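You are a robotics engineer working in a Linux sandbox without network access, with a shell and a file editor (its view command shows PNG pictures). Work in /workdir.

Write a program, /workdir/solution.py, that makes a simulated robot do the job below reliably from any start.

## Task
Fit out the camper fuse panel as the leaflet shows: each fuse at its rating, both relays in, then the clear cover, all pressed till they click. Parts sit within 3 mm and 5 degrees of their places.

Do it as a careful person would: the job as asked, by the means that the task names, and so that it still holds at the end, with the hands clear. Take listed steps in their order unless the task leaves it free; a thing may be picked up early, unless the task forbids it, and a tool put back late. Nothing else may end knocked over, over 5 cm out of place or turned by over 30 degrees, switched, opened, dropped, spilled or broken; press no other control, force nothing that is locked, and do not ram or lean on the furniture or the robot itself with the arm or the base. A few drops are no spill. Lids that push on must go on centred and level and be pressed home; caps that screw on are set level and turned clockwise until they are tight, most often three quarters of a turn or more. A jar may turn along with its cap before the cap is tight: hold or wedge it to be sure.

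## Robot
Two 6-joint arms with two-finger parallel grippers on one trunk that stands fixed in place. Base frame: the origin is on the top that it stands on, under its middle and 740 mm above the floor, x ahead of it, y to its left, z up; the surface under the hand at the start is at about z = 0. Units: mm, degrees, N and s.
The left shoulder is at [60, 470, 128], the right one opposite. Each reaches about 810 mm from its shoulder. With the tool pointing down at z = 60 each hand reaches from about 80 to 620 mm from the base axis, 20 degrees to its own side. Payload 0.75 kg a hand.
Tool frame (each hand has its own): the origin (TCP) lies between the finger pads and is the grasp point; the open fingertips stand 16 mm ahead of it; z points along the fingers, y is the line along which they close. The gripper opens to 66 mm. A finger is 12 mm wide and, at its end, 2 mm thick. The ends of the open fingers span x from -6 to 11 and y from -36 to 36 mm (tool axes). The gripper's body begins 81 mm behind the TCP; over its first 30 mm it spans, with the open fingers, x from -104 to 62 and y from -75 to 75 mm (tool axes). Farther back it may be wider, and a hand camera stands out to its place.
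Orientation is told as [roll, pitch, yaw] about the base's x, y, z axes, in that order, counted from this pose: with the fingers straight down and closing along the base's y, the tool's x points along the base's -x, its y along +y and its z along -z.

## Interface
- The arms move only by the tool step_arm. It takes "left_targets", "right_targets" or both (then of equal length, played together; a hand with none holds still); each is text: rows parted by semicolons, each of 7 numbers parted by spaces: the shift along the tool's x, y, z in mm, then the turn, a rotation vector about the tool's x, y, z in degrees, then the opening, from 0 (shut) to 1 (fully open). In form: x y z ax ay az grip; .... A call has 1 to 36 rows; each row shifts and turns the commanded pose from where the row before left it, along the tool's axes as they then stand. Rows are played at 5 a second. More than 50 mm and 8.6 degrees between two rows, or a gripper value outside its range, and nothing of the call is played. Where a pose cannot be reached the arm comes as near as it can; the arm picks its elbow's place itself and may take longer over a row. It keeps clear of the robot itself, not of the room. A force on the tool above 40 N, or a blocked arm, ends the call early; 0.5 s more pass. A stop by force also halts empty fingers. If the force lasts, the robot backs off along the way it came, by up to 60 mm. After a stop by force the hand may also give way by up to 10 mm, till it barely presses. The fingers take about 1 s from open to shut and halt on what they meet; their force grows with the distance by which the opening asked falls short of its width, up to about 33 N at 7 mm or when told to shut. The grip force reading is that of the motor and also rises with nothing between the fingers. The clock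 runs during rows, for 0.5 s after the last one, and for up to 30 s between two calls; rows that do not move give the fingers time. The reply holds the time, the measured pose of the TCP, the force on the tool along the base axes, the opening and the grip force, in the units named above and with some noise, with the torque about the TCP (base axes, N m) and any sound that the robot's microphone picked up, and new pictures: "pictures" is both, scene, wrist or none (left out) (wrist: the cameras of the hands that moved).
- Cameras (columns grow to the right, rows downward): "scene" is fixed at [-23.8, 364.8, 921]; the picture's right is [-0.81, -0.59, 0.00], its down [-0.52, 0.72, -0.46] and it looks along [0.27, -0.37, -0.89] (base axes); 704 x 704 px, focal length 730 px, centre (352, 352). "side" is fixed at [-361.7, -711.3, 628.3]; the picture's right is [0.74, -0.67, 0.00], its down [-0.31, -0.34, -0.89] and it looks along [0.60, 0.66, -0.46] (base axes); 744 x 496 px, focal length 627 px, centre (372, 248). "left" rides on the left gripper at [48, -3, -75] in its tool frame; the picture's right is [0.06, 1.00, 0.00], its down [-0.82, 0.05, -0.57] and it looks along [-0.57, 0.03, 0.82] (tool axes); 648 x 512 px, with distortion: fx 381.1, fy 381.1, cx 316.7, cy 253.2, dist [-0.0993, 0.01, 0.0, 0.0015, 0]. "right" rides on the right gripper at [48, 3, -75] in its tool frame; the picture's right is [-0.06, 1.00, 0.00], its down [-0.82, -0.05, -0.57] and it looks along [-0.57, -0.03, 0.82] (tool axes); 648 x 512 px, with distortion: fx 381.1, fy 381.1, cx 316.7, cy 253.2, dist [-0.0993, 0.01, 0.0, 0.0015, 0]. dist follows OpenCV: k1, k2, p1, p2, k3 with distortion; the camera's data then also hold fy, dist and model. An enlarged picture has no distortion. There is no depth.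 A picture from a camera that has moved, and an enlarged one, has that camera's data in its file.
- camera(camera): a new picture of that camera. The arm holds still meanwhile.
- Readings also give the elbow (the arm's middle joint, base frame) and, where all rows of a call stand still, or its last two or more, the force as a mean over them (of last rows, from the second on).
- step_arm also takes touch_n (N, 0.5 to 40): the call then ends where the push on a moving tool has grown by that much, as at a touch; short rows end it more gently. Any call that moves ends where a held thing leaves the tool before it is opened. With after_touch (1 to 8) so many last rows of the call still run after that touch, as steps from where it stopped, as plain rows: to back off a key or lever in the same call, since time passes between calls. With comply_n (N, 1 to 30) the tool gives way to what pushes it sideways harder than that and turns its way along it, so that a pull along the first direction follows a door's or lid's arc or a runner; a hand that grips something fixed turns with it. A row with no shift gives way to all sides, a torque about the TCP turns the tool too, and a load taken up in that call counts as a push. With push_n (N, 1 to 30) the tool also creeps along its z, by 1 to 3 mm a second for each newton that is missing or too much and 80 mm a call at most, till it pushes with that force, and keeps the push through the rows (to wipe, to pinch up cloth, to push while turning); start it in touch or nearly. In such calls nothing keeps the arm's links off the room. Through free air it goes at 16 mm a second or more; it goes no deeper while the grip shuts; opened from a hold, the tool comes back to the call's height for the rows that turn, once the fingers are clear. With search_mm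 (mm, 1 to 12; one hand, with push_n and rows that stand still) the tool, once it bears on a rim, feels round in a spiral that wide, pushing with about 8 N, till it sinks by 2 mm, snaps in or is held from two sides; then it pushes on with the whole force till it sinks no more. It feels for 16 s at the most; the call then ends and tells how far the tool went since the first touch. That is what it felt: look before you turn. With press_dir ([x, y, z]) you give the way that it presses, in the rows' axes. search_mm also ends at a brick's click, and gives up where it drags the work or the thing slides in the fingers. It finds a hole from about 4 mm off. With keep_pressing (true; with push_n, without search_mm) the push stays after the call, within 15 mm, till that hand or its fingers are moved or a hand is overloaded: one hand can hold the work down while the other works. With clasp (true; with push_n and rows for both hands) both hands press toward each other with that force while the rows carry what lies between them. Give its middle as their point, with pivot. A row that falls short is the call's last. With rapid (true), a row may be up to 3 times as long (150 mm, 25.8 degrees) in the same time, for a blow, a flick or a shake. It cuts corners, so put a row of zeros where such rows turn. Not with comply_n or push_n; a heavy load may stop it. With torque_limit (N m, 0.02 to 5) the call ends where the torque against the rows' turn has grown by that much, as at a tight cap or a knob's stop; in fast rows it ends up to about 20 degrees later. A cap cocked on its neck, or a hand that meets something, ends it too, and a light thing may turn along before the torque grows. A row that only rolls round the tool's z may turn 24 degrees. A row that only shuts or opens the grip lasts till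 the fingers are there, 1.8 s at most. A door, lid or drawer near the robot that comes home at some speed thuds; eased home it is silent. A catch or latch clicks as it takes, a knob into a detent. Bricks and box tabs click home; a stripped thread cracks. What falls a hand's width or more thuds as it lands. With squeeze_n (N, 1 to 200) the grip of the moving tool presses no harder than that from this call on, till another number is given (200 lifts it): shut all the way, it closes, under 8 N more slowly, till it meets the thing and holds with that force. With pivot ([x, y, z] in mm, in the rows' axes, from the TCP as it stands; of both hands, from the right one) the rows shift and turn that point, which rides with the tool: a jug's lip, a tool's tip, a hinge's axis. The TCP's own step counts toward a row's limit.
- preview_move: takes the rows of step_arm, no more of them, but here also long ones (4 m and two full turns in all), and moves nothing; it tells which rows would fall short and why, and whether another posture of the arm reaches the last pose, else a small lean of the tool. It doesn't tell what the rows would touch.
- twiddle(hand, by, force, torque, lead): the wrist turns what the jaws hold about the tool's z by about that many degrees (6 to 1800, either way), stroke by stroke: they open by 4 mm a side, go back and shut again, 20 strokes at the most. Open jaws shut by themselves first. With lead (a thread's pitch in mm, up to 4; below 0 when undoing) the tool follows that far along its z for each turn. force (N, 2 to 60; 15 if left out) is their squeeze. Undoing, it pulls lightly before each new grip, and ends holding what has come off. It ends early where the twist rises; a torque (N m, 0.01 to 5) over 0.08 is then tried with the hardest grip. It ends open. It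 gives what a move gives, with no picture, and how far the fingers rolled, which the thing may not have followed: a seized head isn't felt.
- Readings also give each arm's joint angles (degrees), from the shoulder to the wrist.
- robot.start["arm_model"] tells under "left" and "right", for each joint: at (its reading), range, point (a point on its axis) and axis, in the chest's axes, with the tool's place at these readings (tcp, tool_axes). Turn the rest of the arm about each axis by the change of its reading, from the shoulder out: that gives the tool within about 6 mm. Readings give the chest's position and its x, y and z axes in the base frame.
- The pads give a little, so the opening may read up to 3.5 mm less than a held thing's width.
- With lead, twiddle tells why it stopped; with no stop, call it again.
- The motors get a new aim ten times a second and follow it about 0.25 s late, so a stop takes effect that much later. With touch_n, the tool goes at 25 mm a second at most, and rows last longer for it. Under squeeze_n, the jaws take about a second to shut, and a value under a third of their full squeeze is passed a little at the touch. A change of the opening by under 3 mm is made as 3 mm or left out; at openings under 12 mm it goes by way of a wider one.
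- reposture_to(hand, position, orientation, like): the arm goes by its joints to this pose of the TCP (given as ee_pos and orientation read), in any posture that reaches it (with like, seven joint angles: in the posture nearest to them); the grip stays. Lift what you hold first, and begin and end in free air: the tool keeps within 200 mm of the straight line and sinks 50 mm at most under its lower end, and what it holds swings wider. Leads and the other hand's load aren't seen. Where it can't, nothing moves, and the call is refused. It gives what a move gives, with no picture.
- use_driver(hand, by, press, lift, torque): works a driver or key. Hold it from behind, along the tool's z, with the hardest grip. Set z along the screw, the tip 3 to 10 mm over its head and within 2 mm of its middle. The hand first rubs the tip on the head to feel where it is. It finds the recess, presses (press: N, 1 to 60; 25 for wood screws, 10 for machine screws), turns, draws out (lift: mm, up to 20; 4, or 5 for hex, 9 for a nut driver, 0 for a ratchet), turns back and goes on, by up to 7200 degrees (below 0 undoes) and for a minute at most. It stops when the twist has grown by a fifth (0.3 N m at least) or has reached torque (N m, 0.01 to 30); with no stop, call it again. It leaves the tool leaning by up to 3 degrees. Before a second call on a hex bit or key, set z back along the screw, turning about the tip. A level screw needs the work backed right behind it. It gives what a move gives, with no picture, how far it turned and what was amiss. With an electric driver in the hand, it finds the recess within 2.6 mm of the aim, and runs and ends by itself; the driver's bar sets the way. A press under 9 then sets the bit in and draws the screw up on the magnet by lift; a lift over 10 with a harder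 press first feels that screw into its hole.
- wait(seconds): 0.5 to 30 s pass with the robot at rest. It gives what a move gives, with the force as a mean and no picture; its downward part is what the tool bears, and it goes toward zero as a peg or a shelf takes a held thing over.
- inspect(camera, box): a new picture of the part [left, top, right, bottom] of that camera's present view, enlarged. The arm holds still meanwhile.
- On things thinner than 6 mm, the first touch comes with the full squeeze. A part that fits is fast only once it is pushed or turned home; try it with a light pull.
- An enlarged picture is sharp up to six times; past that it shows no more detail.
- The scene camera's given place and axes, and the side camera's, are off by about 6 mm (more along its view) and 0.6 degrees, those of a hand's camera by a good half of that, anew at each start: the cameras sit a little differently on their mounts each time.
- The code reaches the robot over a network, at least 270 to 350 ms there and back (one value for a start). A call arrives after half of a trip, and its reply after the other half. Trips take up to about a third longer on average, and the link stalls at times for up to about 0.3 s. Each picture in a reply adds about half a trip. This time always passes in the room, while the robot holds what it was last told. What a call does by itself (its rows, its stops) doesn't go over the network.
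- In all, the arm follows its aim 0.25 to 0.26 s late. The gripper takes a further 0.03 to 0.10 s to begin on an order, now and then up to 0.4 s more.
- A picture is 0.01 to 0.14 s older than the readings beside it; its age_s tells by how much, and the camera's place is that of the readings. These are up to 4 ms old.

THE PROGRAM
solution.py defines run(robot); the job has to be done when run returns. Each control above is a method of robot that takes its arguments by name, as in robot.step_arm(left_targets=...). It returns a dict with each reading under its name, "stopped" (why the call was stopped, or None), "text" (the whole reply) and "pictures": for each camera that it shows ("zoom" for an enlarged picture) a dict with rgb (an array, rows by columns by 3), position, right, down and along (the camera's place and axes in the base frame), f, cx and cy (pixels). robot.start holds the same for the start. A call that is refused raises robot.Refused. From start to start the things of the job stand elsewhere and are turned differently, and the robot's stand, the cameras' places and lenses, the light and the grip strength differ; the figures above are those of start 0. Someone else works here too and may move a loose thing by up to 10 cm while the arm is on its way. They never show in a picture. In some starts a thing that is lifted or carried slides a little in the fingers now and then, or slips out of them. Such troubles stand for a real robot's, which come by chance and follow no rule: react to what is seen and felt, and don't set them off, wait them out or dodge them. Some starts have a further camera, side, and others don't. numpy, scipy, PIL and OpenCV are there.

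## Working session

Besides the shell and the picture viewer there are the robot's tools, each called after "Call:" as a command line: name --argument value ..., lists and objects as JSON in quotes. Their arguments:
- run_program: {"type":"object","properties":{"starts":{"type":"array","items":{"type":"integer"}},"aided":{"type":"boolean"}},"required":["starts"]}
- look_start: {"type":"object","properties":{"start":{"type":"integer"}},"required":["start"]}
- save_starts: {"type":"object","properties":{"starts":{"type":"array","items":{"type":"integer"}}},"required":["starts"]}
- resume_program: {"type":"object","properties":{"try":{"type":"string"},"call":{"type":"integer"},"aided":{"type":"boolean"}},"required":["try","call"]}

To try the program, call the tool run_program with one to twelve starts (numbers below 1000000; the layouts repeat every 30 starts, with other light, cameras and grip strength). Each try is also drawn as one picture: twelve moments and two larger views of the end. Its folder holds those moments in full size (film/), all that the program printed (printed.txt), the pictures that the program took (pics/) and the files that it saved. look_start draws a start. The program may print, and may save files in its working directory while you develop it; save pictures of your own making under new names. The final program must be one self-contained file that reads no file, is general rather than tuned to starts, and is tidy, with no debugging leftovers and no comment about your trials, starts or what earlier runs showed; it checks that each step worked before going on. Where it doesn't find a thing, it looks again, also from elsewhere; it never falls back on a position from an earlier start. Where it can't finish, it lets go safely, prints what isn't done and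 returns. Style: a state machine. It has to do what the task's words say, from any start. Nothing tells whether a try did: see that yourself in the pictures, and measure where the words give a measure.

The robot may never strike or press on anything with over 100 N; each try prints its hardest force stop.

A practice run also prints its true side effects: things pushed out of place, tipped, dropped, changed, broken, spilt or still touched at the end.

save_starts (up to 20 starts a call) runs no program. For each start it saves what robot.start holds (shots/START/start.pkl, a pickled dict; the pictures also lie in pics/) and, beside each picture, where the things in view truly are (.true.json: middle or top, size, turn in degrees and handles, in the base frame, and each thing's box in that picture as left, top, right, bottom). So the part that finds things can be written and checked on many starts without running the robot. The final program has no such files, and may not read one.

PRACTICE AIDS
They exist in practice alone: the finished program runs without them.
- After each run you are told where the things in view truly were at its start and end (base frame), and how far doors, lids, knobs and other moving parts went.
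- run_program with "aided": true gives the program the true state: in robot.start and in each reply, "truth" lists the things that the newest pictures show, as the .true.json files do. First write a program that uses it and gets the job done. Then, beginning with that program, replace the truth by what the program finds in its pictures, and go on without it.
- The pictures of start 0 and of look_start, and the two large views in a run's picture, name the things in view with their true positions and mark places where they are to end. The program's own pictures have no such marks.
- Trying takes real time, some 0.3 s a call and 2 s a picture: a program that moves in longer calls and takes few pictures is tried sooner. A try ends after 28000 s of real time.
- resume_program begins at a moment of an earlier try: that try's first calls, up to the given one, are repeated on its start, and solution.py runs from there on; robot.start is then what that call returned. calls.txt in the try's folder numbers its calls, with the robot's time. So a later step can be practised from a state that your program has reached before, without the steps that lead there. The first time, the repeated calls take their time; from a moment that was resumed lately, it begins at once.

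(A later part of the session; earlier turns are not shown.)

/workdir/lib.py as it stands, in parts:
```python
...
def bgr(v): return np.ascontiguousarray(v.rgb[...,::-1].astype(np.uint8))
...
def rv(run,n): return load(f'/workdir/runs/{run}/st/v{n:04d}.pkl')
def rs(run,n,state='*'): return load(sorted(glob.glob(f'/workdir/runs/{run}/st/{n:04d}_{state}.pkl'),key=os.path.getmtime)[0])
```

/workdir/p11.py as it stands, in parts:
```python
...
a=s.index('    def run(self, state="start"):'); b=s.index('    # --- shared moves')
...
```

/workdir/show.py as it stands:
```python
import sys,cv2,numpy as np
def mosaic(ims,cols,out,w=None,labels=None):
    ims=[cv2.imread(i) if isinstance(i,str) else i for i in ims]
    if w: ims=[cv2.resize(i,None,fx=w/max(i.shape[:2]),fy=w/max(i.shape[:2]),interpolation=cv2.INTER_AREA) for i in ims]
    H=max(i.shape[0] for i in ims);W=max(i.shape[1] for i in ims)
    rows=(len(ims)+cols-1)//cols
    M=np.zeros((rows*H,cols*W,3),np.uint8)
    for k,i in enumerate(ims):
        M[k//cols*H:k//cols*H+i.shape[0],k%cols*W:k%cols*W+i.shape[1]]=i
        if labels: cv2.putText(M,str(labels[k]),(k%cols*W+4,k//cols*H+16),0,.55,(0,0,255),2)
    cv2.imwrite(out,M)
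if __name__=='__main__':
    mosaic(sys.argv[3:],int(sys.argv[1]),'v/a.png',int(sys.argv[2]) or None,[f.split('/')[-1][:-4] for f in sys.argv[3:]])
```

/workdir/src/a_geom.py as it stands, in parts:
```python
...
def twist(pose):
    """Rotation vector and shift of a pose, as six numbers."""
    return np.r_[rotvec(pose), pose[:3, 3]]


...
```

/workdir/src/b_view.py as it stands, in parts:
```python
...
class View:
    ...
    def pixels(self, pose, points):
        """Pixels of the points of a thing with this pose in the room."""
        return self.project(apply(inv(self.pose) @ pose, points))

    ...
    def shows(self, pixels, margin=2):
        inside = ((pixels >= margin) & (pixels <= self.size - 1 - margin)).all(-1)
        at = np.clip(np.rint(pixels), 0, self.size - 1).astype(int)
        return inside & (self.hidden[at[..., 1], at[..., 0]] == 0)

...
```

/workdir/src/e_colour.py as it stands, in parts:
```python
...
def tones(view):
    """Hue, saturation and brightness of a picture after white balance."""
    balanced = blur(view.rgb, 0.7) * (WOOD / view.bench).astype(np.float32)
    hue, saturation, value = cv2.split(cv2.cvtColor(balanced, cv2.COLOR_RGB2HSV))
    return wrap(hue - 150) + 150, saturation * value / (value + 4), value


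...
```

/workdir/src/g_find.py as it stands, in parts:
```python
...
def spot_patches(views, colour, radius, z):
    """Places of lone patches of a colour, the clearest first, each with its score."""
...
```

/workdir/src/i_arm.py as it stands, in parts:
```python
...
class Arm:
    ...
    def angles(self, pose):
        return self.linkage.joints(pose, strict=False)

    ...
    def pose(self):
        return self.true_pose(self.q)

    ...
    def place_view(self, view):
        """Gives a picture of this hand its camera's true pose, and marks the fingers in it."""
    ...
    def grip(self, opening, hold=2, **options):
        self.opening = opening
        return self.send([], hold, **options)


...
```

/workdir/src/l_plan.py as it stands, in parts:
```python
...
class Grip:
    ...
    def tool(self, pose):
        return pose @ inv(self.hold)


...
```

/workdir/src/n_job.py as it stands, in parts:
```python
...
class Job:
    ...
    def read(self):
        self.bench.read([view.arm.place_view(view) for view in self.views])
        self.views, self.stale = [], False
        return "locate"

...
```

```bash
cd /workdir && cat src/l_plan.py; cat src/i_arm.py
```

```text
# ---------------------------------------------------------------------------
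# Choosing an arm and a grip, and a place to set a part down if one grip can't do
# ---------------------------------------------------------------------------
STEEPEST = 56.0
STAND_OFF = 35.0
PROUD = 5.0
GOOD_ENOUGH = 4.0
TOPPLE = 12.0
TIPS = np.array([(x, 0, 16) for x in FINGER_SECTIONS[0][1:3]])
SLACK = 3.0  # allowed for a part that is set down a little off its place


class Grip:
    """`hold` is the part's pose in the tool's axes."""

    def __init__(self, hold, width, cost=0.0, spare=14):
        self.hold, self.width, self.cost = hold, width, cost
        self.opening = int(width + spare)

    def tool(self, pose):
        return pose @ inv(self.hold)


@functools.lru_cache(maxsize=None)
def grips_for(shape, up):
    """The grips on a shape that rests with `up`, in its own axes, pointing up."""
    up = np.array(up) / norm(up)
    lowest = (shape.points @ up).min()
    angles = (0, 10, 20) if shape is COVER else (0, 10, 20, 28, 35, 45, 55, 70, 90, 135, 145, 180)
    found = []
    for axis, angle, flip in itertools.product((0, 1), {*angles, *(-a for a in angles)}, (1, -1)):
        closing = flip * np.eye(3)[axis]
        ahead = rot(angle * np.eye(3)[axis]) @ -UP
        width = shape.size[axis]
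        if (width > FULL_OPENING - 10 or abs(closing @ up) > 0.5
                or -ahead @ up < np.cos(np.radians(STEEPEST))):
            continue
        turn = np.c_[np.cross(closing, ahead), closing, ahead]
        for along in (0, -30, 30) if shape is COVER else (0,):
            pad = np.array([0, along, shape.high[2] - {FUSE: 8, RELAY: 12, COVER: 13}[shape]])
            tool = frame(turn, pad) @ shift(*-PAD)
            raised = max(0.0, lowest + 0.8 - (apply(tool, TIPS) @ up).min())
            cost = abs(along) / 40 + (3 if width < 15 else 0) + (0.3 if axis else 0)
            tool = shift(*(raised * up)) @ tool
            cost += 1.5 * blindness(shape, inv(tool))
            found.append(Grip(inv(tool), width, cost))
            if -ahead @ up > 0.99:
                found.append(Grip(inv(tool), width, cost + 1, spare=7))
            if -ahead @ up > 0.99 and shape is RELAY:
                found += [Grip(inv(tool @ shift(z=-15)), width, cost + 2 + 1 / spare, spare)
                          for spare in (7, 12)]
    return found


def lean_of(tool):
    return np.degrees(np.arccos(np.clip(-tool[2, 2], -1, 1)))


def awkwardness(arm, tool, slack=0):
    """How badly a tool pose suits an arm; infinite if it is out of reach, or within `slack` of it."""
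    q = arm.joints_for(tool, margin=7 + slack, longest=592 - 2 * slack)
    if q is None or q[4] < 14 + slack:
        return np.inf
    return ramp(q[2], 50, 30) + ramp(q[4], 35, 14) + (lean_of(tool) / 40) ** 2


def strain(arm, tool, opening, blocks, slack):
    """The cost of working at a tool pose, with the ways to it from above and from behind."""
    if lean_of(tool) > STEEPEST + 1 - 2 * min(slack, 0):
        return np.inf
    cost = awkwardness(arm, tool, slack)
    if cost < np.inf:
        cost = max(cost, awkwardness(arm, shift(z=STAND_OFF) @ tool, slack),
                   awkwardness(arm, tool @ shift(z=-STAND_OFF), slack))
    if cost < np.inf:
        room = min(blocks.room_for(tool @ shift(z=-back), hand_points(opening)) for back in (0, 12))
        cost += 0 if room > 0 else 3 - 2 * room if room > 0.7 * slack - 2.5 else np.inf
    return cost


class Plan:
    """Which arm takes a part how, and the pose to which it brings it."""

    def __init__(self, cost=np.inf, arm=None, grip=None, target=None):
        self.cost, self.arm, self.grip, self.target = cost, arm, grip, target
        self.final = False


class Planner:
    def __init__(self, bench, arms, active, part):
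        self.bench, self.arms, self.active, self.part = bench, arms, active, part
        self.shape = part.shape
        self.blocks = bench.blocks(without=part)
        self.goals = [shift(z=PROUD) @ bench.panel @ part.seat @ twin for twin in self.shape.twins]
        self.endings, self.standings = {}, {}

    def grips(self, pose):
        return grips_for(self.shape, tuple(pose[2, :3].round(1)))

    def strain(self, arm, grip, pose, slack=0):
        tool = grip.tool(pose)
        misses = sum(other is arm and alike(tool, missed, 15, 15) for other, missed in self.part.misses)
        return strain(arm, tool, grip.opening, self.blocks, slack) + 0.8 * misses ** 2

    def ending(self, arm, grip):
        if (arm, grip) not in self.endings:
            self.endings[arm, grip] = min(((self.strain(arm, grip, goal), goal) for goal in self.goals),
                                          key=lambda item: item[0])
        return self.endings[arm, grip]

    def direct(self, pose, slack=0):
        """The best way from this pose into the panel with one grip."""
        best = Plan()
        for arm, grip in itertools.product(self.arms, self.grips(pose)):
            cost, goal = self.ending(arm, grip)
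            cost += grip.cost + (0 if arm is self.active else 0.4)
            if cost < best.cost:
                cost += self.strain(arm, grip, pose, slack)
                if cost < best.cost:
                    best = Plan(cost, arm, grip, goal)
        best.final = True
        return best

    def stands(self):
        """Poses in which the part could stand upright, each with the cost of going on from it."""
        return [(rest, self.direct(rest, SLACK).cost)
                for station in itertools.islice(self.stations(), 12)
                for rest in station if rest[2, 2] > 0.9]

    def standing(self, arm, grip):
        """The cost of standing the part up with this grip, and of going on from there."""
        if (arm, grip) not in self.standings:
            self.standings[arm, grip] = min(
                [self.strain(arm, grip, shift(z=2) @ rest, 1) + onward
                 for rest, onward in self.stands if onward < np.inf], default=np.inf)
        return self.standings[arm, grip]

    def prospect(self, pose):
        """The cost of going on from this pose: into the panel, or else by standing it up."""
        if any(alike(pose, other, 25, 20) for other in self.part.rests):
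            return np.inf
        if self.shape is FUSE and pose[2, 2] > 0.9:
            return TOPPLE
        cost = self.direct(pose, SLACK).cost
        if cost == np.inf and self.shape is RELAY and abs(pose[2, 2]) < 0.5:
            cost = 3 + min([self.strain(arm, grip, pose, SLACK) + self.standing(arm, grip)
                            for arm in self.arms for grip in self.grips(pose)
                            if grip.hold[2, 2] < -0.5 and self.standing(arm, grip) < np.inf],
                           default=np.inf)
        return cost

    def stations(self):
        """For each of some bare places, nearest first, the poses in which the part could rest."""
        shape, here = self.shape, self.shape.centre(self.part.pose)
        turns = [(0, 0, 0), (90, 0, 0), (-90, 0, 0), (0, 90, 0), (0, -90, 0)]
        rests = [frame(turn) for turn in turns[:{COVER: 1, FUSE: 3, RELAY: 5}[shape]]]
        ring = np.array([turn_z(yaw)[:, 0] * r for yaw in range(0, 360, 30) for r in (0, 32)])
        places = [np.array([x, y, 0.0]) for x in range(140, 480, 40) for y in range(-480, 340, 40)]
        for place in sorted(places, key=lambda place: norm(place - here)):
            if self.is_free(place + ring):
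                poses = [shape.placed(flat(0, 0, yaw) @ rest, place)
                         for rest in rests for yaw in range(0, 360, 30)]
                yield [shift(z=-apply(pose, shape.all_points)[:, 2].min()) @ pose for pose in poses
                       if shape is not COVER or self.is_free(apply(pose, shape.hull) * [1, 1, 0])]

    def is_free(self, places):
        return self.bench.is_bare(places) and self.blocks.gaps(places + 15 * UP).min() > 12

    def by_station(self, picks, best, worst=np.inf):
        """Improves on a plan by setting the part down on the way, with one of these picks.

        A rest from which there is no way on counts as `worst`.
        """
        for tried, station in enumerate(self.stations()):
            if not picks or tried > 40 or (tried > 6 and best.cost < picks[0][0] + GOOD_ENOUGH + 1):
                break
            for rest in station:
                usable = [pick for pick in picks if lean_of(pick[2].tool(rest)) < STEEPEST]
                onward = 1.5 + min(self.prospect(rest), worst) if usable else np.inf
                for cost, arm, grip in usable:
                    if cost + onward < best.cost:
                        fall = max(0.0, 0.5 - apply(grip.tool(rest), TIPS)[:, 2].min())
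                        cost += onward + fall / 2 + self.strain(arm, grip, shift(z=2 + fall) @ rest)
                        if cost < best.cost:
                            best = Plan(cost, arm, grip, shift(z=fall) @ rest)
        return best if best.cost < np.inf else None

    def plan(self):
        pose = self.part.pose
        best = self.direct(pose)
        if best.cost < GOOD_ENOUGH:
            return best
        self.part.rests.append(pose)
        picks = [(self.strain(arm, grip, pose) + grip.cost, arm, grip)
                 for arm in self.arms for grip in self.grips(pose)]
        picks.sort(key=lambda pick: pick[0])
        return self.by_station([pick for pick in picks if pick[0] < np.inf], best)

    def ways_out(self):
        """Level ways, the shortest first, along which the part could be drawn to where a grip fits."""
        shape, pose = self.shape, self.part.pose
        body = apply(pose, shape.hull)
        body[:, 2] = np.maximum(body[:, 2], shape.foot(pose) + 3)
        least = min(self.blocks.gaps(body).min(), 1.0) - 2.5

        def can_grip(way):
            drop = shape.foot(pose) - self.bench.support(shape.centre(pose) + way)
            end = shift(*(way - drop * UP)) @ pose
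            return any(self.strain(arm, grip, end, SLACK) + grip.cost < 3
                       for arm in self.arms for grip in self.grips(end))

        for length, yaw in itertools.product(range(30, 206, 25), range(0, 360, 15)):
            way = turn_z(yaw)[:, 0] * length
            if (min(self.blocks.gaps(body + way * share).min() for share in np.linspace(0, 1, 12)) > least
                    and can_grip(0.6 * way) and can_grip(way)):
                yield way

# ---------------------------------------------------------------------------
# An arm: what its readings are off by, and moves that allow for its friction
# ---------------------------------------------------------------------------
FULL_OPENING = 66.0
PAD = np.array([4.9, 0.0, 8.0])
EYE = np.array([48.0, 0.0, -75.0])
# Edges of the finger on the +y side, from its inner face: tip, inner back, outer front.
FINGER_EDGES = np.array([[(11.3, 0.1, 16.2), (-1.6, 0.0, 16.0)],
                         [(-1.6, 0.0, 16.0), (-16.6, 4.2, -24.8)],
                         [(9.4, 4.7, 10.0), (15.4, 17.75, -20.0)]])
KNUCKLE = np.array([(21, 8, -52), (21, 120, -52), (-35, 9, -75), (-35, 120, -75)])
OFFSET_SIGMA = np.array([2.0, 0.4, 0.4, 4.0, 3.0, 3.0])
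MOUNT_SIGMA = np.array([0.3, 0.3, 0.3, 3.0, 3.0, 4.0])
FINGER_MOUNT_SIGMA = np.array([0.3, 0.3, 0.3, 0.4, 0.3, 0.6])
STAND_SIGMA = np.array([0.15, 0.15, 0.15, 1.0, 1.0, 1.0])
JOINT_FRICTION = np.array([0.12, 0.8, 0.42, 0.05, 0.2, 0.15])
STIFFNESS = np.array([3.0, 4.0, 4.0, 1.5, 1.5, 0.3])  # N m per degree
PUSH_GAIN = np.array([0.5, 0.5, 0.75])


def fingertip(tool):
    """The lowest point of the shut fingers: the middle of their end, or its edge if they lean."""
    return np.array([4.9 - 6.0 * np.clip(8 * tool[2, 0], -1, 1), 0.0, 16.0])


class Halted(Exception):
    """A move through what should have been free air was stopped."""


class Arm:
    def __init__(self, robot, side):
        self.robot, self.side = robot, side
        start = robot.start
        self.linkage = Linkage(start["arm_model"][side], start["chest position"])
        self.reply = start
        self.command = read_pose(start, side)
        self.opening = FULL_OPENING
        self.optics = View(start["pictures"][side])
        self.lens = inv(self.command) @ self.optics.told
        self.offsets = np.zeros(6)
        self.mount, self.mount_prior = np.zeros(6), (np.zeros(6), MOUNT_SIGMA)
        self.stand = np.zeros(6)
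        self.lag = {1: JOINT_FRICTION.copy(), -1: -JOINT_FRICTION}
        self.sightings = []
        self.clicks = 0
        self.adrift = True
        self.bench_colour = WOOD

    # --- where it is -------------------------------------------------------
    def angles(self, pose):
        return self.linkage.joints(pose, strict=False)

    def true_pose(self, q):
        return untwist(self.stand) @ self.linkage.pose(q + self.offsets)

    def joints_for(self, pose, **limits):
        """The readings at which the tool truly has this pose; None if out of reach."""
        q = self.linkage.joints(inv(untwist(self.stand)) @ pose, **limits)
        return None if q is None else q - self.offsets

    @property
    def q(self):
        return self.angles(read_pose(self.reply, self.side))

    @property
    def pose(self):
        return self.true_pose(self.q)

    @property
    def width(self):
        return self.reply[self.side + "_grip_width"]

    @property
    def force(self):
        return np.array(self.reply[self.side + "_force"])

    @property
    def camera(self):
        return untwist(self.mount) @ self.lens

    def place_view(self, view):
        """Gives a picture of this hand its camera's true pose, and marks the fingers in it."""
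        view.arm, view.q = self, self.angles(view.told @ inv(self.lens))
        view.tool = self.true_pose(view.q)
        view.pose, view.bench = view.tool @ self.camera, self.bench_colour
        view.hidden[:] = 0
        for side in (-1, 1):
            finger = view.tool @ np.diag([1.0, side, 1.0, 1.0]) @ shift(y=view.width / 2)
            margin = view.focal[0] * 0.012
            view.hide(finger, np.vstack([FINGER_EDGES.reshape(-1, 3), (21.8, 31.7, -52)]), margin)
            view.hide(finger, np.vstack([FINGER_EDGES[1], KNUCKLE]) + [0, 1, 0], margin)
        return view

    def look(self, point=None, radius=0.0):
        """A picture of the hand's camera: all of it, or enlarged round a point in the room."""
        if point is None:
            picture = self.robot.camera(camera=self.side)["pictures"][self.side]
        else:
            point, size = apply(inv(self.pose @ self.camera), point), self.optics.size
            half = np.clip(radius * self.optics.focal[0] / max(point[2], 30), 50, size.min() / 2)
            middle = np.clip(self.optics.project(point), half, size - half)
            box = [int(edge) for edge in (*(middle - half), *(middle + half))]
            picture = self.robot.inspect(camera=self.side, box=box)["pictures"]["zoom"]
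        view = View(picture)
        view.width = self.width
        return self.place_view(view)

    def find_fingers(self, views):
        """Learns how the camera sits on its mount from the open fingers' outline."""
        image = np.max([np.log(view.grey + 20) for view in views], axis=0)
        points, directions, middles = [], [], []
        for side in (-1, 1):
            edges = (FINGER_EDGES + [0, views[0].width / 2, 0]) * [1, side, 1]
            for (a, b), count in zip(edges, (6, 10, 10)):
                points += list(a + np.outer(np.linspace(0.15, 0.85, count), b - a))
                directions += [(b - a) / norm(b - a)] * count
                middles += [edges.mean((0, 1))] * count
        points, directions, middles = map(np.array, (points, directions, middles))
        view = copy.copy(views[0])
        view.pose, view.hidden = np.eye(4), np.zeros_like(view.hidden)
        pose = np.eye(4)
        for reach in (40, 25, 12, 6, 4):
            pixels, normals, values, shown = cross_profiles(view, image, inv(self.lens) @ pose,
                                                            points, directions, reach, middles)
            offsets, good = best_steps(values[:, 2:] - values[:, :-2], shown, 0.25)
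            view.pose = self.lens
            pose, error, _ = solve_pose(view, pose, points[good],
                                        (pixels + offsets[:, None] * normals)[good], normals[good],
                                        np.eye(4), MOUNT_SIGMA, reach * 0.15)
            view.pose = np.eye(4)
        if (abs(error) < 0.7).sum() > 0.7 * len(points):
            self.mount = twist(inv(pose))
            self.mount_prior = (self.mount.copy(), FINGER_MOUNT_SIGMA)

    # --- moving ------------------------------------------------------------
    def send(self, poses, hold=0, **options):
        """Plays a path of commanded poses, then `hold` still rows."""
        grip = float(np.clip(self.opening / FULL_OPENING, 0, 1))
        steps = []
        for pose in poses:
            step = twist(inv(self.command) @ pose)
            parts = int(max(norm(step[:3]) / 8.0, norm(step[3:]) / 45.0)) + 1
            path = [self.command @ untwist(step * i / parts) for i in range(parts + 1)]
            steps += [twist(inv(a) @ b) for a, b in zip(path, path[1:])]
            self.command = pose
        steps += [np.zeros(6)] * hold
        for first in range(0, len(steps), 36):
            rows = ";".join(" ".join(f"{value:.3f}" for value in (*step[3:], *step[:3], grip))
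                            for step in steps[first:first + 36])
            self.reply = self.robot.step_arm(**{self.side + "_targets": rows}, **options)
            sounds = " ".join(line for line in self.reply["text"].splitlines() if "heard:" in line)
            self.clicks += sounds.count("snap") + sounds.count("click") - sounds.count("pop")
            cut_short = "out of reach" in self.reply["text"]
            if self.reply["stopped"] or cut_short:
                self.command = read_pose(self.reply, self.side)
                self.adrift = self.adrift or cut_short
                break
        return self.reply

    def follow(self, path, hold=1, learn=True):
        """Goes through joint readings, leading each joint by what it has been seen to lag."""
        begin = self.q
        lead = self.angles(self.command) - begin
        poses, turning_point, heading = [], begin.copy(), np.zeros(6)
        for q in path:
            moved = abs(q - turning_point) > 0.04
            heading[moved] = np.sign(q - turning_point)[moved]
            turning_point[moved] = q[moved]
            wanted = np.where(heading > 0, self.lag[1], np.where(heading < 0, self.lag[-1], lead))
            poses.append(self.linkage.pose(q + wanted))
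        if not self.send(poses, hold)["stopped"] and learn and not self.adrift:
            lag = self.angles(self.command) - self.q
            for sense in (1, -1):
                slid = (heading == sense) & (abs(self.q - begin) > 0.15)
                stuck = (heading == sense) & ~slid & (sense * (lag - self.lag[sense]) > 0)
                change = np.where(slid, 0.6, 1.0 * stuck) * (lag - self.lag[sense])
                self.lag[sense] = np.clip(self.lag[sense] + np.clip(change, -0.7, 0.7), -2.5, 2.5)
                # The waist bears no weight: what it lags beyond its friction is only a swing.
                self.lag[sense][0] = sense * np.clip(sense * self.lag[sense][0], 0.06, 0.22)
        return self.reply

    def line(self, target, step=12.0):
        """Joint readings along the straight way to a true pose."""
        here = self.pose
        way = twist(inv(here) @ target)
        count = int(max(norm(way[3:]) / step, norm(way[:3]) / 5.0)) + 1
        return [self.joints_for(between(here, target, i / count), strict=False)
                for i in range(1, count + 1)]

    def move(self, target, step=12.0, learn=True):
        return self.follow(self.line(target, step), learn=learn)

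    def settle(self, target, within=0.8):
        """Makes up for what a move fell short by; gives the distance that is left."""
        for _ in range(3):
            if norm((self.pose - target)[:3, 3]) < within or self.move(target, 3)["stopped"]:
                break
        return norm((self.pose - target)[:3, 3])

    def push(self, force, point=PAD, aside=(0, 0, 0)):
        """Leads the joints so that they push straight down at a point of the tool.

        Waist, shoulder and elbow go by the force read; the wrist goes by its stiffness alone.
        """
        q, wanted = self.q, force * UP - aside
        tool, places, axes = self.linkage.chain(q)
        lead = self.angles(self.command) - q
        excess = np.cross(axes, places[-1] - places) @ ((self.force - wanted) * PUSH_GAIN) / 1000
        load = np.cross(axes, apply(tool, point) - places) @ wanted / 1000
        lead[:3] += excess[:3] / STIFFNESS[:3]
        lead[3:] = ((self.lag[1] + self.lag[-1]) / 2 - load / STIFFNESS)[3:]
        return self.send([self.linkage.pose(q + lead)], 2)

    def seek(self, reach, force):
        """Feels round in a spiral for a socket under the tool, and pushes into it."""
        down = [float(value) for value in self.command[:3, :3].T @ -UP]
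        if not self.send([], 3, push_n=force, search_mm=reach, press_dir=down)["stopped"]:
            # The search has shifted the robot's aim by an unknown way; a touch stop draws it in.
            aim = self.command
            self.send([shift(z=0.7 * i) @ aim for i in range(1, 9)], touch_n=0.5)
            self.command = frame(aim[:3, :3], self.reply[self.side + "_ee_pos"])
            self.adrift = True

    def anchor(self):
        """Sets the robot's aim to the one kept here, if they may differ. For free air only."""
        if self.adrift:
            self.adrift = False
            angles = Rotation.from_matrix(self.command[:3, :3] @ TOOL_DOWN).as_euler("xyz", degrees=True)
            self.reply = self.robot.reposture_to(
                hand=self.side, position=self.command[:3, 3].tolist(), orientation=angles.tolist(),
                like=list(self.reply[self.side + "_joint angles"]))

    def grip(self, opening, hold=2, **options):
        self.opening = opening
        return self.send([], hold, **options)


def calibrate(arms, panel):
    """Fits the arms' joint offsets and camera mounts, and the panel's pose, to all sightings."""
    arms = [arm for arm in arms if arm.sightings]

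    def misfit(x):
        pose = flat(*x[:3])
        terms = []
        for arm, own in zip(arms, x[3:].reshape(-1, 3, 6)):
            offsets, mount, stand = own
            camera, base = untwist(mount) @ arm.lens, inv(pose) @ untwist(stand)
            terms += [offsets / OFFSET_SIGMA, (mount - arm.mount_prior[0]) / arm.mount_prior[1],
                      stand / STAND_SIGMA]
            terms += [weight @ twist(inv(base @ arm.linkage.pose(q + offsets) @ camera @ seen))
                      for q, seen, weight in arm.sightings]
        return np.concatenate(terms)

    first = np.concatenate([[panel[0, 3], panel[1, 3], yaw_of(panel)]]
                           + [np.r_[arm.offsets, arm.mount, arm.stand] for arm in arms])
    x = least_squares(misfit, first, loss="soft_l1", f_scale=2.0, max_nfev=15, ftol=1e-4).x
    for arm, own in zip(arms, x[3:].reshape(-1, 3, 6)):
        arm.offsets, arm.mount, arm.stand = own.copy()
    return flat(*x[:3])


def sighting(view, pose, firmness):
    """What one picture tells of the panel: joint readings, pose in the camera, weight."""
    spread = 4 * inv(firmness) + np.diag([0.06, 0.1, 0.05, 0.25, 0.25, 0.25]) ** 2
    return view.q, inv(view.pose) @ pose, np.linalg.cholesky(inv(spread)).T
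```

```bash
cd /workdir && cat > t80.py <<'E'
from lib import *
run='052_start46'
for n in (318,331,332):
    j,s=rs(run,n); a=j.arm
    print(n,s,twist(a.pose),a.pose[:3,2],a.pose[:3,1],a.force,a.width,a.q,'cmd',a.angles(a.command)); print(a.reply['text'][-600:] if n>320 else '')
    print('panel',twist(j.bench.panel), 'grip',None if j.grip is None else (j.grip.opening,twist(j.grip.hold)))
    print(a.lag)
v=rv(run,328); print(twist(v.tool),v.tool[:3,2],v.tool[:3,1])
cv2.imwrite('v/a.png',np.hstack([cv2.resize(bgr(rv(run,319)),(648,512)),cv2.resize(bgr(v),(512,512))]))
E
python t80.py
```

```text
318 insert [ 92.25  92.18 -49.97 396.62   9.67  82.54] [ 0.01 -0.84 -0.54] [1.   0.01 0.01] [ 1.6 -0.3  3.5] 27.8 [  41.03   28.59   96.19   80.69   38.05 -108.32] cmd [  40.97   29.35   96.19   79.92   37.87 -107.18]

panel [  0.     0.     0.34 399.87 -46.49   0.  ] grip (38, array([ 92.55, -92.29, -51.42,   8.92,   0.36,  25.2 ]))
{1: array([ 0.06,  0.74,  0.06, -1.12,  0.31,  1.43]), -1: array([-0.16, -1.26, -0.56, -2.01, -0.25,  1.19])}
331 recover [ 92.86  91.97 -48.68 390.35  27.11  63.33] [ 0.02 -0.84 -0.55] [1.   0.01 0.03] [ 0.6 -4.9 -3.5] 38.7 [  40.09   28.07  101.3    85.16   37.42 -115.95] cmd [  40.09   28.07  101.3    85.16   37.42 -115.95]
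: [0.0, -1.6, -0.3]
right_force: [-0.8, -0.4, 0.0]
right_moment: [0.0, 0.02, -0.02]
right_grip_width: 66.0
right_grasp_force: 0.1
right_joint angles: [-0.4, -23.7, 0.0, 102.8, 0.0, 99.4, -0.1]
right_elbow: [-6.0, -469.1, 426.6]
left joints allow a turn about the tool's z of: [60.0, -290.0]
chest position: [-0.1, 0.1, 128.0]
chest axes: [[1.0, 0.0001, -0.0001], [-0.0001, 1.0, 0.0], [0.0001, 0.0, 1.0]]
stops so far: 1, the hardest at 40 N
stopped in row 7 (left hand): the force on the tool passed its limit at 40 N (the readings are from after the stop); the commanded pose is now the measured one
panel [  0.     0.     0.34 399.87 -46.49   0.  ] grip None
{1: array([ 0.06,  0.77,  0.25, -0.42,  0.55,  1.04]), -1: array([-0.17, -1.35, -0.65, -1.31, -0.25,  0.57])}
332 survey [ 94.26  95.   -49.27 390.43  25.56  66.82] [-0.01 -0.81 -0.58] [ 1.    0.   -0.01] [ 0.8 -2.8  0.6] 38.0 [  40.29   28.02   98.86   77.94   38.18 -106.96] cmd [  40.29   28.02   98.86   77.94   38.18 -106.96]
entation: [0.0, -1.6, -0.3]
right_force: [0.6, 0.2, -0.4]
right_moment: [0.0, 0.05, -0.02]
right_grip_width: 66.0
right_grasp_force: 0.1
right_joint angles: [-0.4, -23.7, 0.0, 102.8, 0.0, 99.4, -0.2]
right_elbow: [-6.2, -469.9, 427.0]
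left joints allow a turn about the tool's z of: [60.0, -280.0]
chest position: [-0.1, 0.1, 128.0]
chest axes: [[1.0, 0.0001, 0.0], [-0.0001, 1.0, 0.0], [0.0, 0.0, 1.0]]
stops so far: 2, the hardest at 40 N
stopped in row 5 (left hand): the force on the tool passed its limit at 40 N (the readings are from after the stop); the commanded pose is now the measured one
panel [  0.     0.     0.34 399.87 -46.49   0.  ] grip None
{1: array([ 0.06,  0.77,  0.25, -0.42,  0.55,  1.04]), -1: array([-0.17, -1.35, -0.65, -1.31, -0.25,  0.57])}
[ 91.36  91.53 -48.21 398.07   9.59  55.55] [ 0.04 -0.85 -0.53] [1.   0.02 0.04]
```

View /workdir/v/a.png

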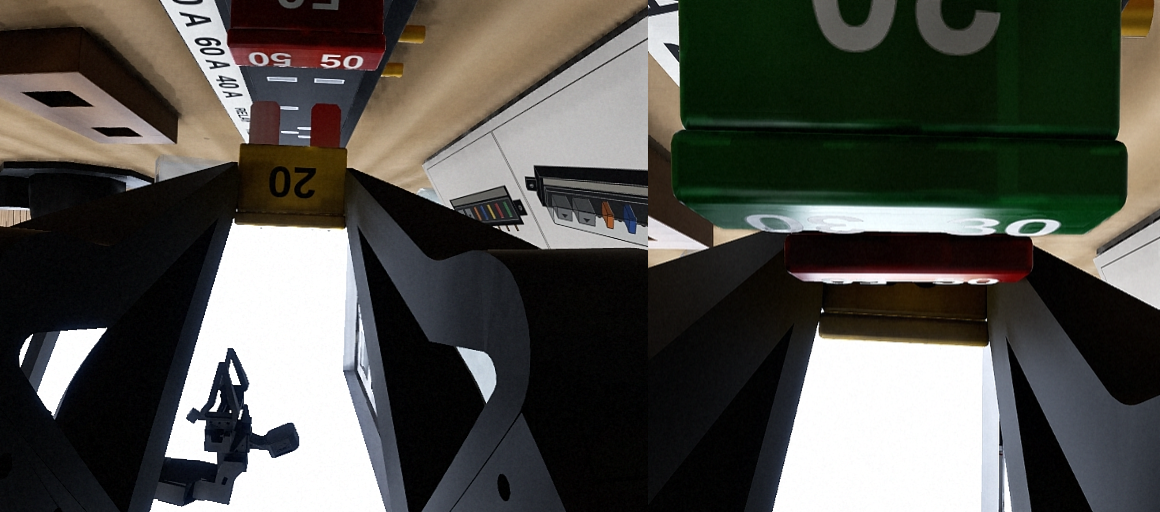

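```bash
cd /workdir && grep -n "^\[\|!!\|DROP\|leaflet\|find_part" runs/052_start45/log.txt | awk -F'[][]' '1' | sed -n '/40 A fuse/,/first relay/p' | cut -c1-330 | head -50; cat runs/052_start45/printed.txt | head; python sm.py 052 2>/dev/null | grep -i "start45" | cut -c1-400
```

```text
134:[222] t=528 locate 40 A fuse left
135:     find_part v224 q=0.85 [188.66 126.17  30.7 ] up [0. 0. 1.] moved [-3.84 -1.33  0.7 ]
136:[224] t=533 plan 40 A fuse left
138:[224] t=533 pick 40 A fuse left
144:[235] t=554 carry 40 A fuse left
146:#### DROP [197. 106. 108.]
148:[239] t=562 recover 40 A fuse left
149:[240] t=564 locate 40 A fuse left
150:     find_part v242 q=0.00 [176.76 127.69  40.71] up [0. 0. 1.] moved [-19.5   23.37   8.52]
151:[242] t=567 locate 40 A fuse left
152:     find_part v244 q=0.00 [177.26 123.    10.42] up [0. 0. 1.] moved [-19.01  18.68 -21.77]
153:[244] t=572 survey 40 A fuse left
154:[263] t=607 read 40 A fuse right
155:     leaflet [  6.   503.47 -22.41] holders [array([177., 190., 145.]), array([   0. ,  222.5, -120. ])] [('orange', array([590., 430.]), 0), ('red', array([238.,  35.]), 0), ('grey', array([158., -98.]), 3), ('grey', array([272.,  20.]), 3), ('clear', array([ 318., -318.]), 0)]
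156:[263] t=607 locate 40 A fuse right
157:     find_part v267 q=0.00 [612.64 449.68  21.04] up [0. 0. 1.] moved [22.64 19.68 -8.96]
158:[267] t=629 locate 40 A fuse left
159:     find_part v269 q=0.00 [607.77 433.83  33.08] up [0. 0. 1.] moved [17.77  3.83  3.08]
160:[269] t=634 survey 40 A fuse left
161:[288] t=674 read 40 A fuse right
162:     leaflet [  6.   503.47 -19.91] holders [array([177., 190., 145.]), array([   0. ,  222.5, -120. ])] [('orange', None, 0), ('red', array([238.,  18.]), 0), ('grey', array([ 158., -100.]), 3), ('grey', array([275.,  20.]), 3), ('clear', array([ 318., -322.]), 0)]
163:[288] t=674 locate 40 A fuse right
164:[288] t=674 survey 40 A fuse right
165:[307] t=719 read 40 A fuse left
166:     leaflet [  6.   503.47 -19.91] holders [array([177., 190., 145.]), array([   0. ,  222.5, -120. ])] [('orange', None, 0), ('red', array([238.,  32.]), 0), ('grey', array([ 158., -100.]), 3), ('grey', array([272.,  18.]), 3), ('clear', array([ 318., -318.]), 0)]
167:[307] t=719 locate 40 A fuse left
168:[307] t=719 survey 40 A fuse left
169:[326] t=759 read 40 A fuse right
170:     leaflet [  6.   503.47 -22.41] holders [array([177., 190., 145.]), array([   0. ,  222.5, -120. ])] [('orange', None, 0), ('red', array([238.,  35.]), 0), ('grey', array([ 158., -100.]), 3), ('grey', array([272.,  18.]), 3), ('clear', array([ 318., -318.]), 0)]
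171:[326] t=759 locate 40 A fuse right
172:[326] t=759 survey 40 A fuse right
173:[345] t=804 read 40 A fuse left
174:     leaflet [  6.   503.47 -19.91] holders [array([177., 190., 145.]), array([   0. ,  222.5, -120. ])] [('orange', None, 0), ('red', array([238.,  18.]), 0), ('grey', array([ 158., -100.]), 3), ('grey', array([275.,  22.]), 3), ('clear', array([ 318., -322.]), 0)]
175:[345] t=804 locate 40 A fuse left
176:[345] t=804 survey 40 A fuse left
177:[364] t=844 read 40 A fuse right
178:     leaflet [  6.   503.47 -19.91] holders [array([177., 190., 145.]), array([   0. ,  222.5, -120. ])] [('orange', None, 0), ('red', array([238.,  32.]), 0), ('grey', array([ 158., -100.]), 3), ('grey', array([272.,  18.]), 3), ('clear', array([ 318., -318.]), 0)]
179:[364] t=844 locate 40 A fuse right
180:[364] t=844 survey 40 A fuse right
181:[383] t=886 read 40 A fuse left
182:     leaflet [  6.   503.47 -22.41] holders [array([177., 190., 145.]), array([   0. ,  222.5, -120. ])] [('orange', array([588., 430.]), 0), ('red', array([238.,  35.]), 0), ('grey', array([ 158., -100.]), 3), ('grey', array([272.,  20.]), 3), ('clear', array([ 318., -318.]), 0)]
183:[383] t=886 locate 40 A fuse left
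184:   !! 384 step ['left hand out of reach, approached as far as the arm can: row 6 (row 6: joint 5 at its end (1 is at ']
186:[384] t=896 recover 40 A fuse left
187:   !! 385 step ['left hand out of reach, approached as far as the arm can: row 1 (row 1: joint 5 at its end (1 is at ']
188:[386] t=898 finish 40 A fuse left
190:[386] t=898 next_part 40 A fuse left
191:[386] t=898 locate 50 A fuse left
192:     find_part v388 q=0.84 [241.55  25.49   4.45] up [ 0. -1. -0.] moved [  4.05  -9.51 -25.55]
193:[388] t=902 plan 50 A fuse left
== 052_start45
```

```bash
cd /workdir && cat > t80.py <<'E'
from lib import *
run='052_start45'
j,s=rs(run,263,'read')
ims=[]
for v in j.views:
    v.arm.place_view(v); im=bgr(v); p=v.pixels(np.eye(4),np.array([[111.,120,4]]))
    if v.shows(p).all() or (0<p[0,0]<648 and 0<p[0,1]<512):
        cv2.circle(im,tuple(int(x) for x in p[0]),30,(255,0,255),1); ims.append(im)
    print(v.arm.side,v.pose[:3,3],p)
print(len(ims))
cv2.imwrite('v/a.png',np.hstack(ims[:3]))
E
python t80.py
```

```text
left [263.61 172.8  378.83] [[ 234.65 -582.32]]
left [194.68 170.62 388.15] [[ 255.35 -123.32]]
left [181.48 171.91 401.19] [[260.46  72.81]]
right [ 258.22 -422.81  378.28] [[1698.96 -803.6 ]]
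right [ 189.95 -421.28  389.6 ] [[1022.43 -159.61]]
right [ 177.66 -421.1   404.06] [[827.67  62.44]]
right [ 177.89 -130.21  400.72] [[571.21  71.68]]
right [ 191.12 -128.74  384.51] [[ 631.49 -115.6 ]]
right [ 261.68 -130.53  377.19] [[ 897.35 -688.23]]
2
```

View /workdir/v/a.png

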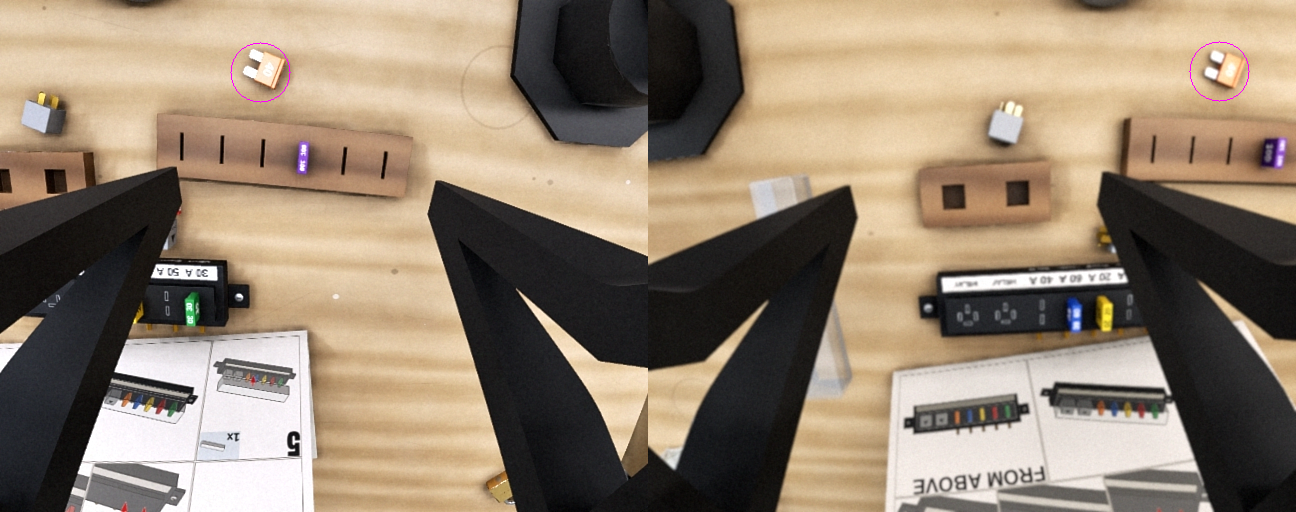

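```bash
cd /workdir && cat src/e_colour.py; cat > t80.py <<'E'
from lib import *
run='052_start45'
j,s=rs(run,263,'read'); b=j.bench
V=[v.arm.place_view(v) for v in j.views]
b.read(V)
for c,r,z in (('white',8,4),('white',5,4),('orange',8,30),('orange',8,8)):
    print(c,r,z,[(round(float(s),2),p[:2].round()) for s,p in spot_patches(V,c,r,z)[:8]])
v=V[2]; p=v.pixels(np.eye(4),np.array([[111.,120,4]]))[0].astype(int)
h,s,val=tones(v); 
for dy in (-8,0,8): print([(int(h[p[1]+dy,p[0]+dx]),round(float(s[p[1]+dy,p[0]+dx]),2),int(val[p[1]+dy,p[0]+dx])) for dx in (-30,-12,0,6,12,18,30)])
E
python t80.py
```

```text
# ---------------------------------------------------------------------------
# Colours, with the bench's wood as the reference
# ---------------------------------------------------------------------------
WOOD = np.array([1.0, 0.85, 0.65])
# The cameras' tone curve makes hue and saturation depend on brightness; these
# tables give them at the brightnesses in LEVELS.
LEVELS = [40, 70, 120, 200, 250]
WOOD_SATURATION = [0.45, 0.43, 0.40, 0.34, 0.27]
VIVID_SATURATION = [0.86, 0.79, 0.68, 0.60, 0.48]
HUE_RANGES = {"red": (-20, [7, 8, 10, 12, 13]), "orange": ([7, 8, 10, 12, 13], [22, 25, 29, 35, 40]),
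              "yellow": ([31, 32, 34, 38, 42], 75), "green": (80, 165), "blue": (200, 250),
              "purple": (255, 320), "brown": (15, [28.5, 28.5, 28.7, 30.5, 31.5]),
              "wood": ([28.5, 28.5, 28.7, 30.5, 31.5], 42)}


def bench_colour(views):
    """The commonest colour of the bench in one camera's pictures, red taken as 1."""
    seen = []
    for view in views:
        image, shown = view.plan(view.rgb, np.eye(4), np.arange(100, 480, 4.0),
                                 np.arange(-500, 350, 4.0), 0.0)
        seen.append(image[shown & (image[..., 0] > 70) & (image.max(axis=2) < 250)])
    seen = np.vstack(seen)
    tints = np.log((seen[:, 1:] + 1) / seen[:, :1])
    tint = np.median(tints, axis=0)
    for reach in (0.2, 0.1, 0.06):
        tint = np.median(tints[norm(tints - tint, axis=1) < reach], axis=0)
    return np.r_[1.0, np.exp(tint)]


def tones(view):
    """Hue, saturation and brightness of a picture after white balance."""
    balanced = blur(view.rgb, 0.7) * (WOOD / view.bench).astype(np.float32)
    hue, saturation, value = cv2.split(cv2.cvtColor(balanced, cv2.COLOR_RGB2HSV))
    return wrap(hue - 150) + 150, saturation * value / (value + 4), value


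def likeness(view, colour):
    """How much each pixel looks like this colour, from 0 to 1."""
    hue, saturation, value = tones(view)

    def limit(table):
        return np.interp(value, LEVELS, np.broadcast_to(table, len(LEVELS)))

    paleness = 1 - saturation / limit(WOOD_SATURATION)
    if colour == "grey":
        like = ramp(paleness, 0.15, 0.55) * ramp(value, 35, 75)
    elif colour == "clear":
        like = ramp(paleness, 0.05, 0.45) * ramp(value, 50, 80)
    elif colour == "white":
        like = ramp(paleness, 0.2, 0.45) * ramp(value, 55, 90)
    elif colour == "brass":
        like = ramp(paleness, -0.2, -0.5) * ramp(np.minimum(hue - 20, 62 - hue), 0, 4) * ramp(value, 15, 35)
    else:
        low, high = map(limit, HUE_RANGES[colour])
        like = ramp(np.minimum(hue - low, high - hue), -1.5, 1.5) * ramp(saturation * value, 8, 20)
        vivid = ramp(saturation - limit(VIVID_SATURATION), -0.08, 0.08)
        if colour in ("brown", "wood"):
            like *= ramp(paleness, 0.4, 0.2) * (1 - vivid)
        elif colour == "orange":
            like *= vivid
        elif colour == "yellow":  # paled by glare, it still differs from wood in hue
            like *= np.maximum(vivid, ramp(hue, 41, 45) * ramp(saturation, 0.28, 0.38))
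        else:
            like *= ramp(saturation + 0.22 * ramp(value, 200, 250), 0.3, 0.5)
    return like.astype(np.float32)
white 8 4 [(0.98, array([155., -98.])), (0.82, array([105., 118.])), (0.77, array([275.,  12.])), (0.67, array([ 208., -352.])), (0.64, array([ 358., -102.])), (0.62, array([ 358., -145.])), (0.53, array([ 360., -328.])), (0.47, array([ 450., -322.]))]
white 5 4 [(0.97, array([155., -98.])), (0.87, array([105., 118.])), (0.77, array([280.,  28.])), (0.72, array([ 358., -102.])), (0.68, array([ 358., -145.])), (0.65, array([ 208., -358.])), (0.53, array([ 212., -308.])), (0.53, array([ 358., -328.]))]
orange 8 30 [(0.05, array([590., 430.]))]
orange 8 8 [(0.05, array([615., 445.]))]
[(33, 0.33, 222), (31, 0.32, 182), (27, 0.32, 222), (35, 0.17, 251), (32, 0.2, 250), (31, 0.38, 247), (31, 0.38, 181)]
[(34, 0.3, 225), (36, 0.06, 254), (33, 0.22, 253), (37, 0.11, 248), (34, 0.17, 251), (32, 0.34, 251), (29, 0.39, 182)]
[(33, 0.27, 231), (30, 0.34, 182), (33, 0.26, 253), (33, 0.23, 254), (28, 0.38, 242), (23, 0.51, 161), (31, 0.35, 196)]
```

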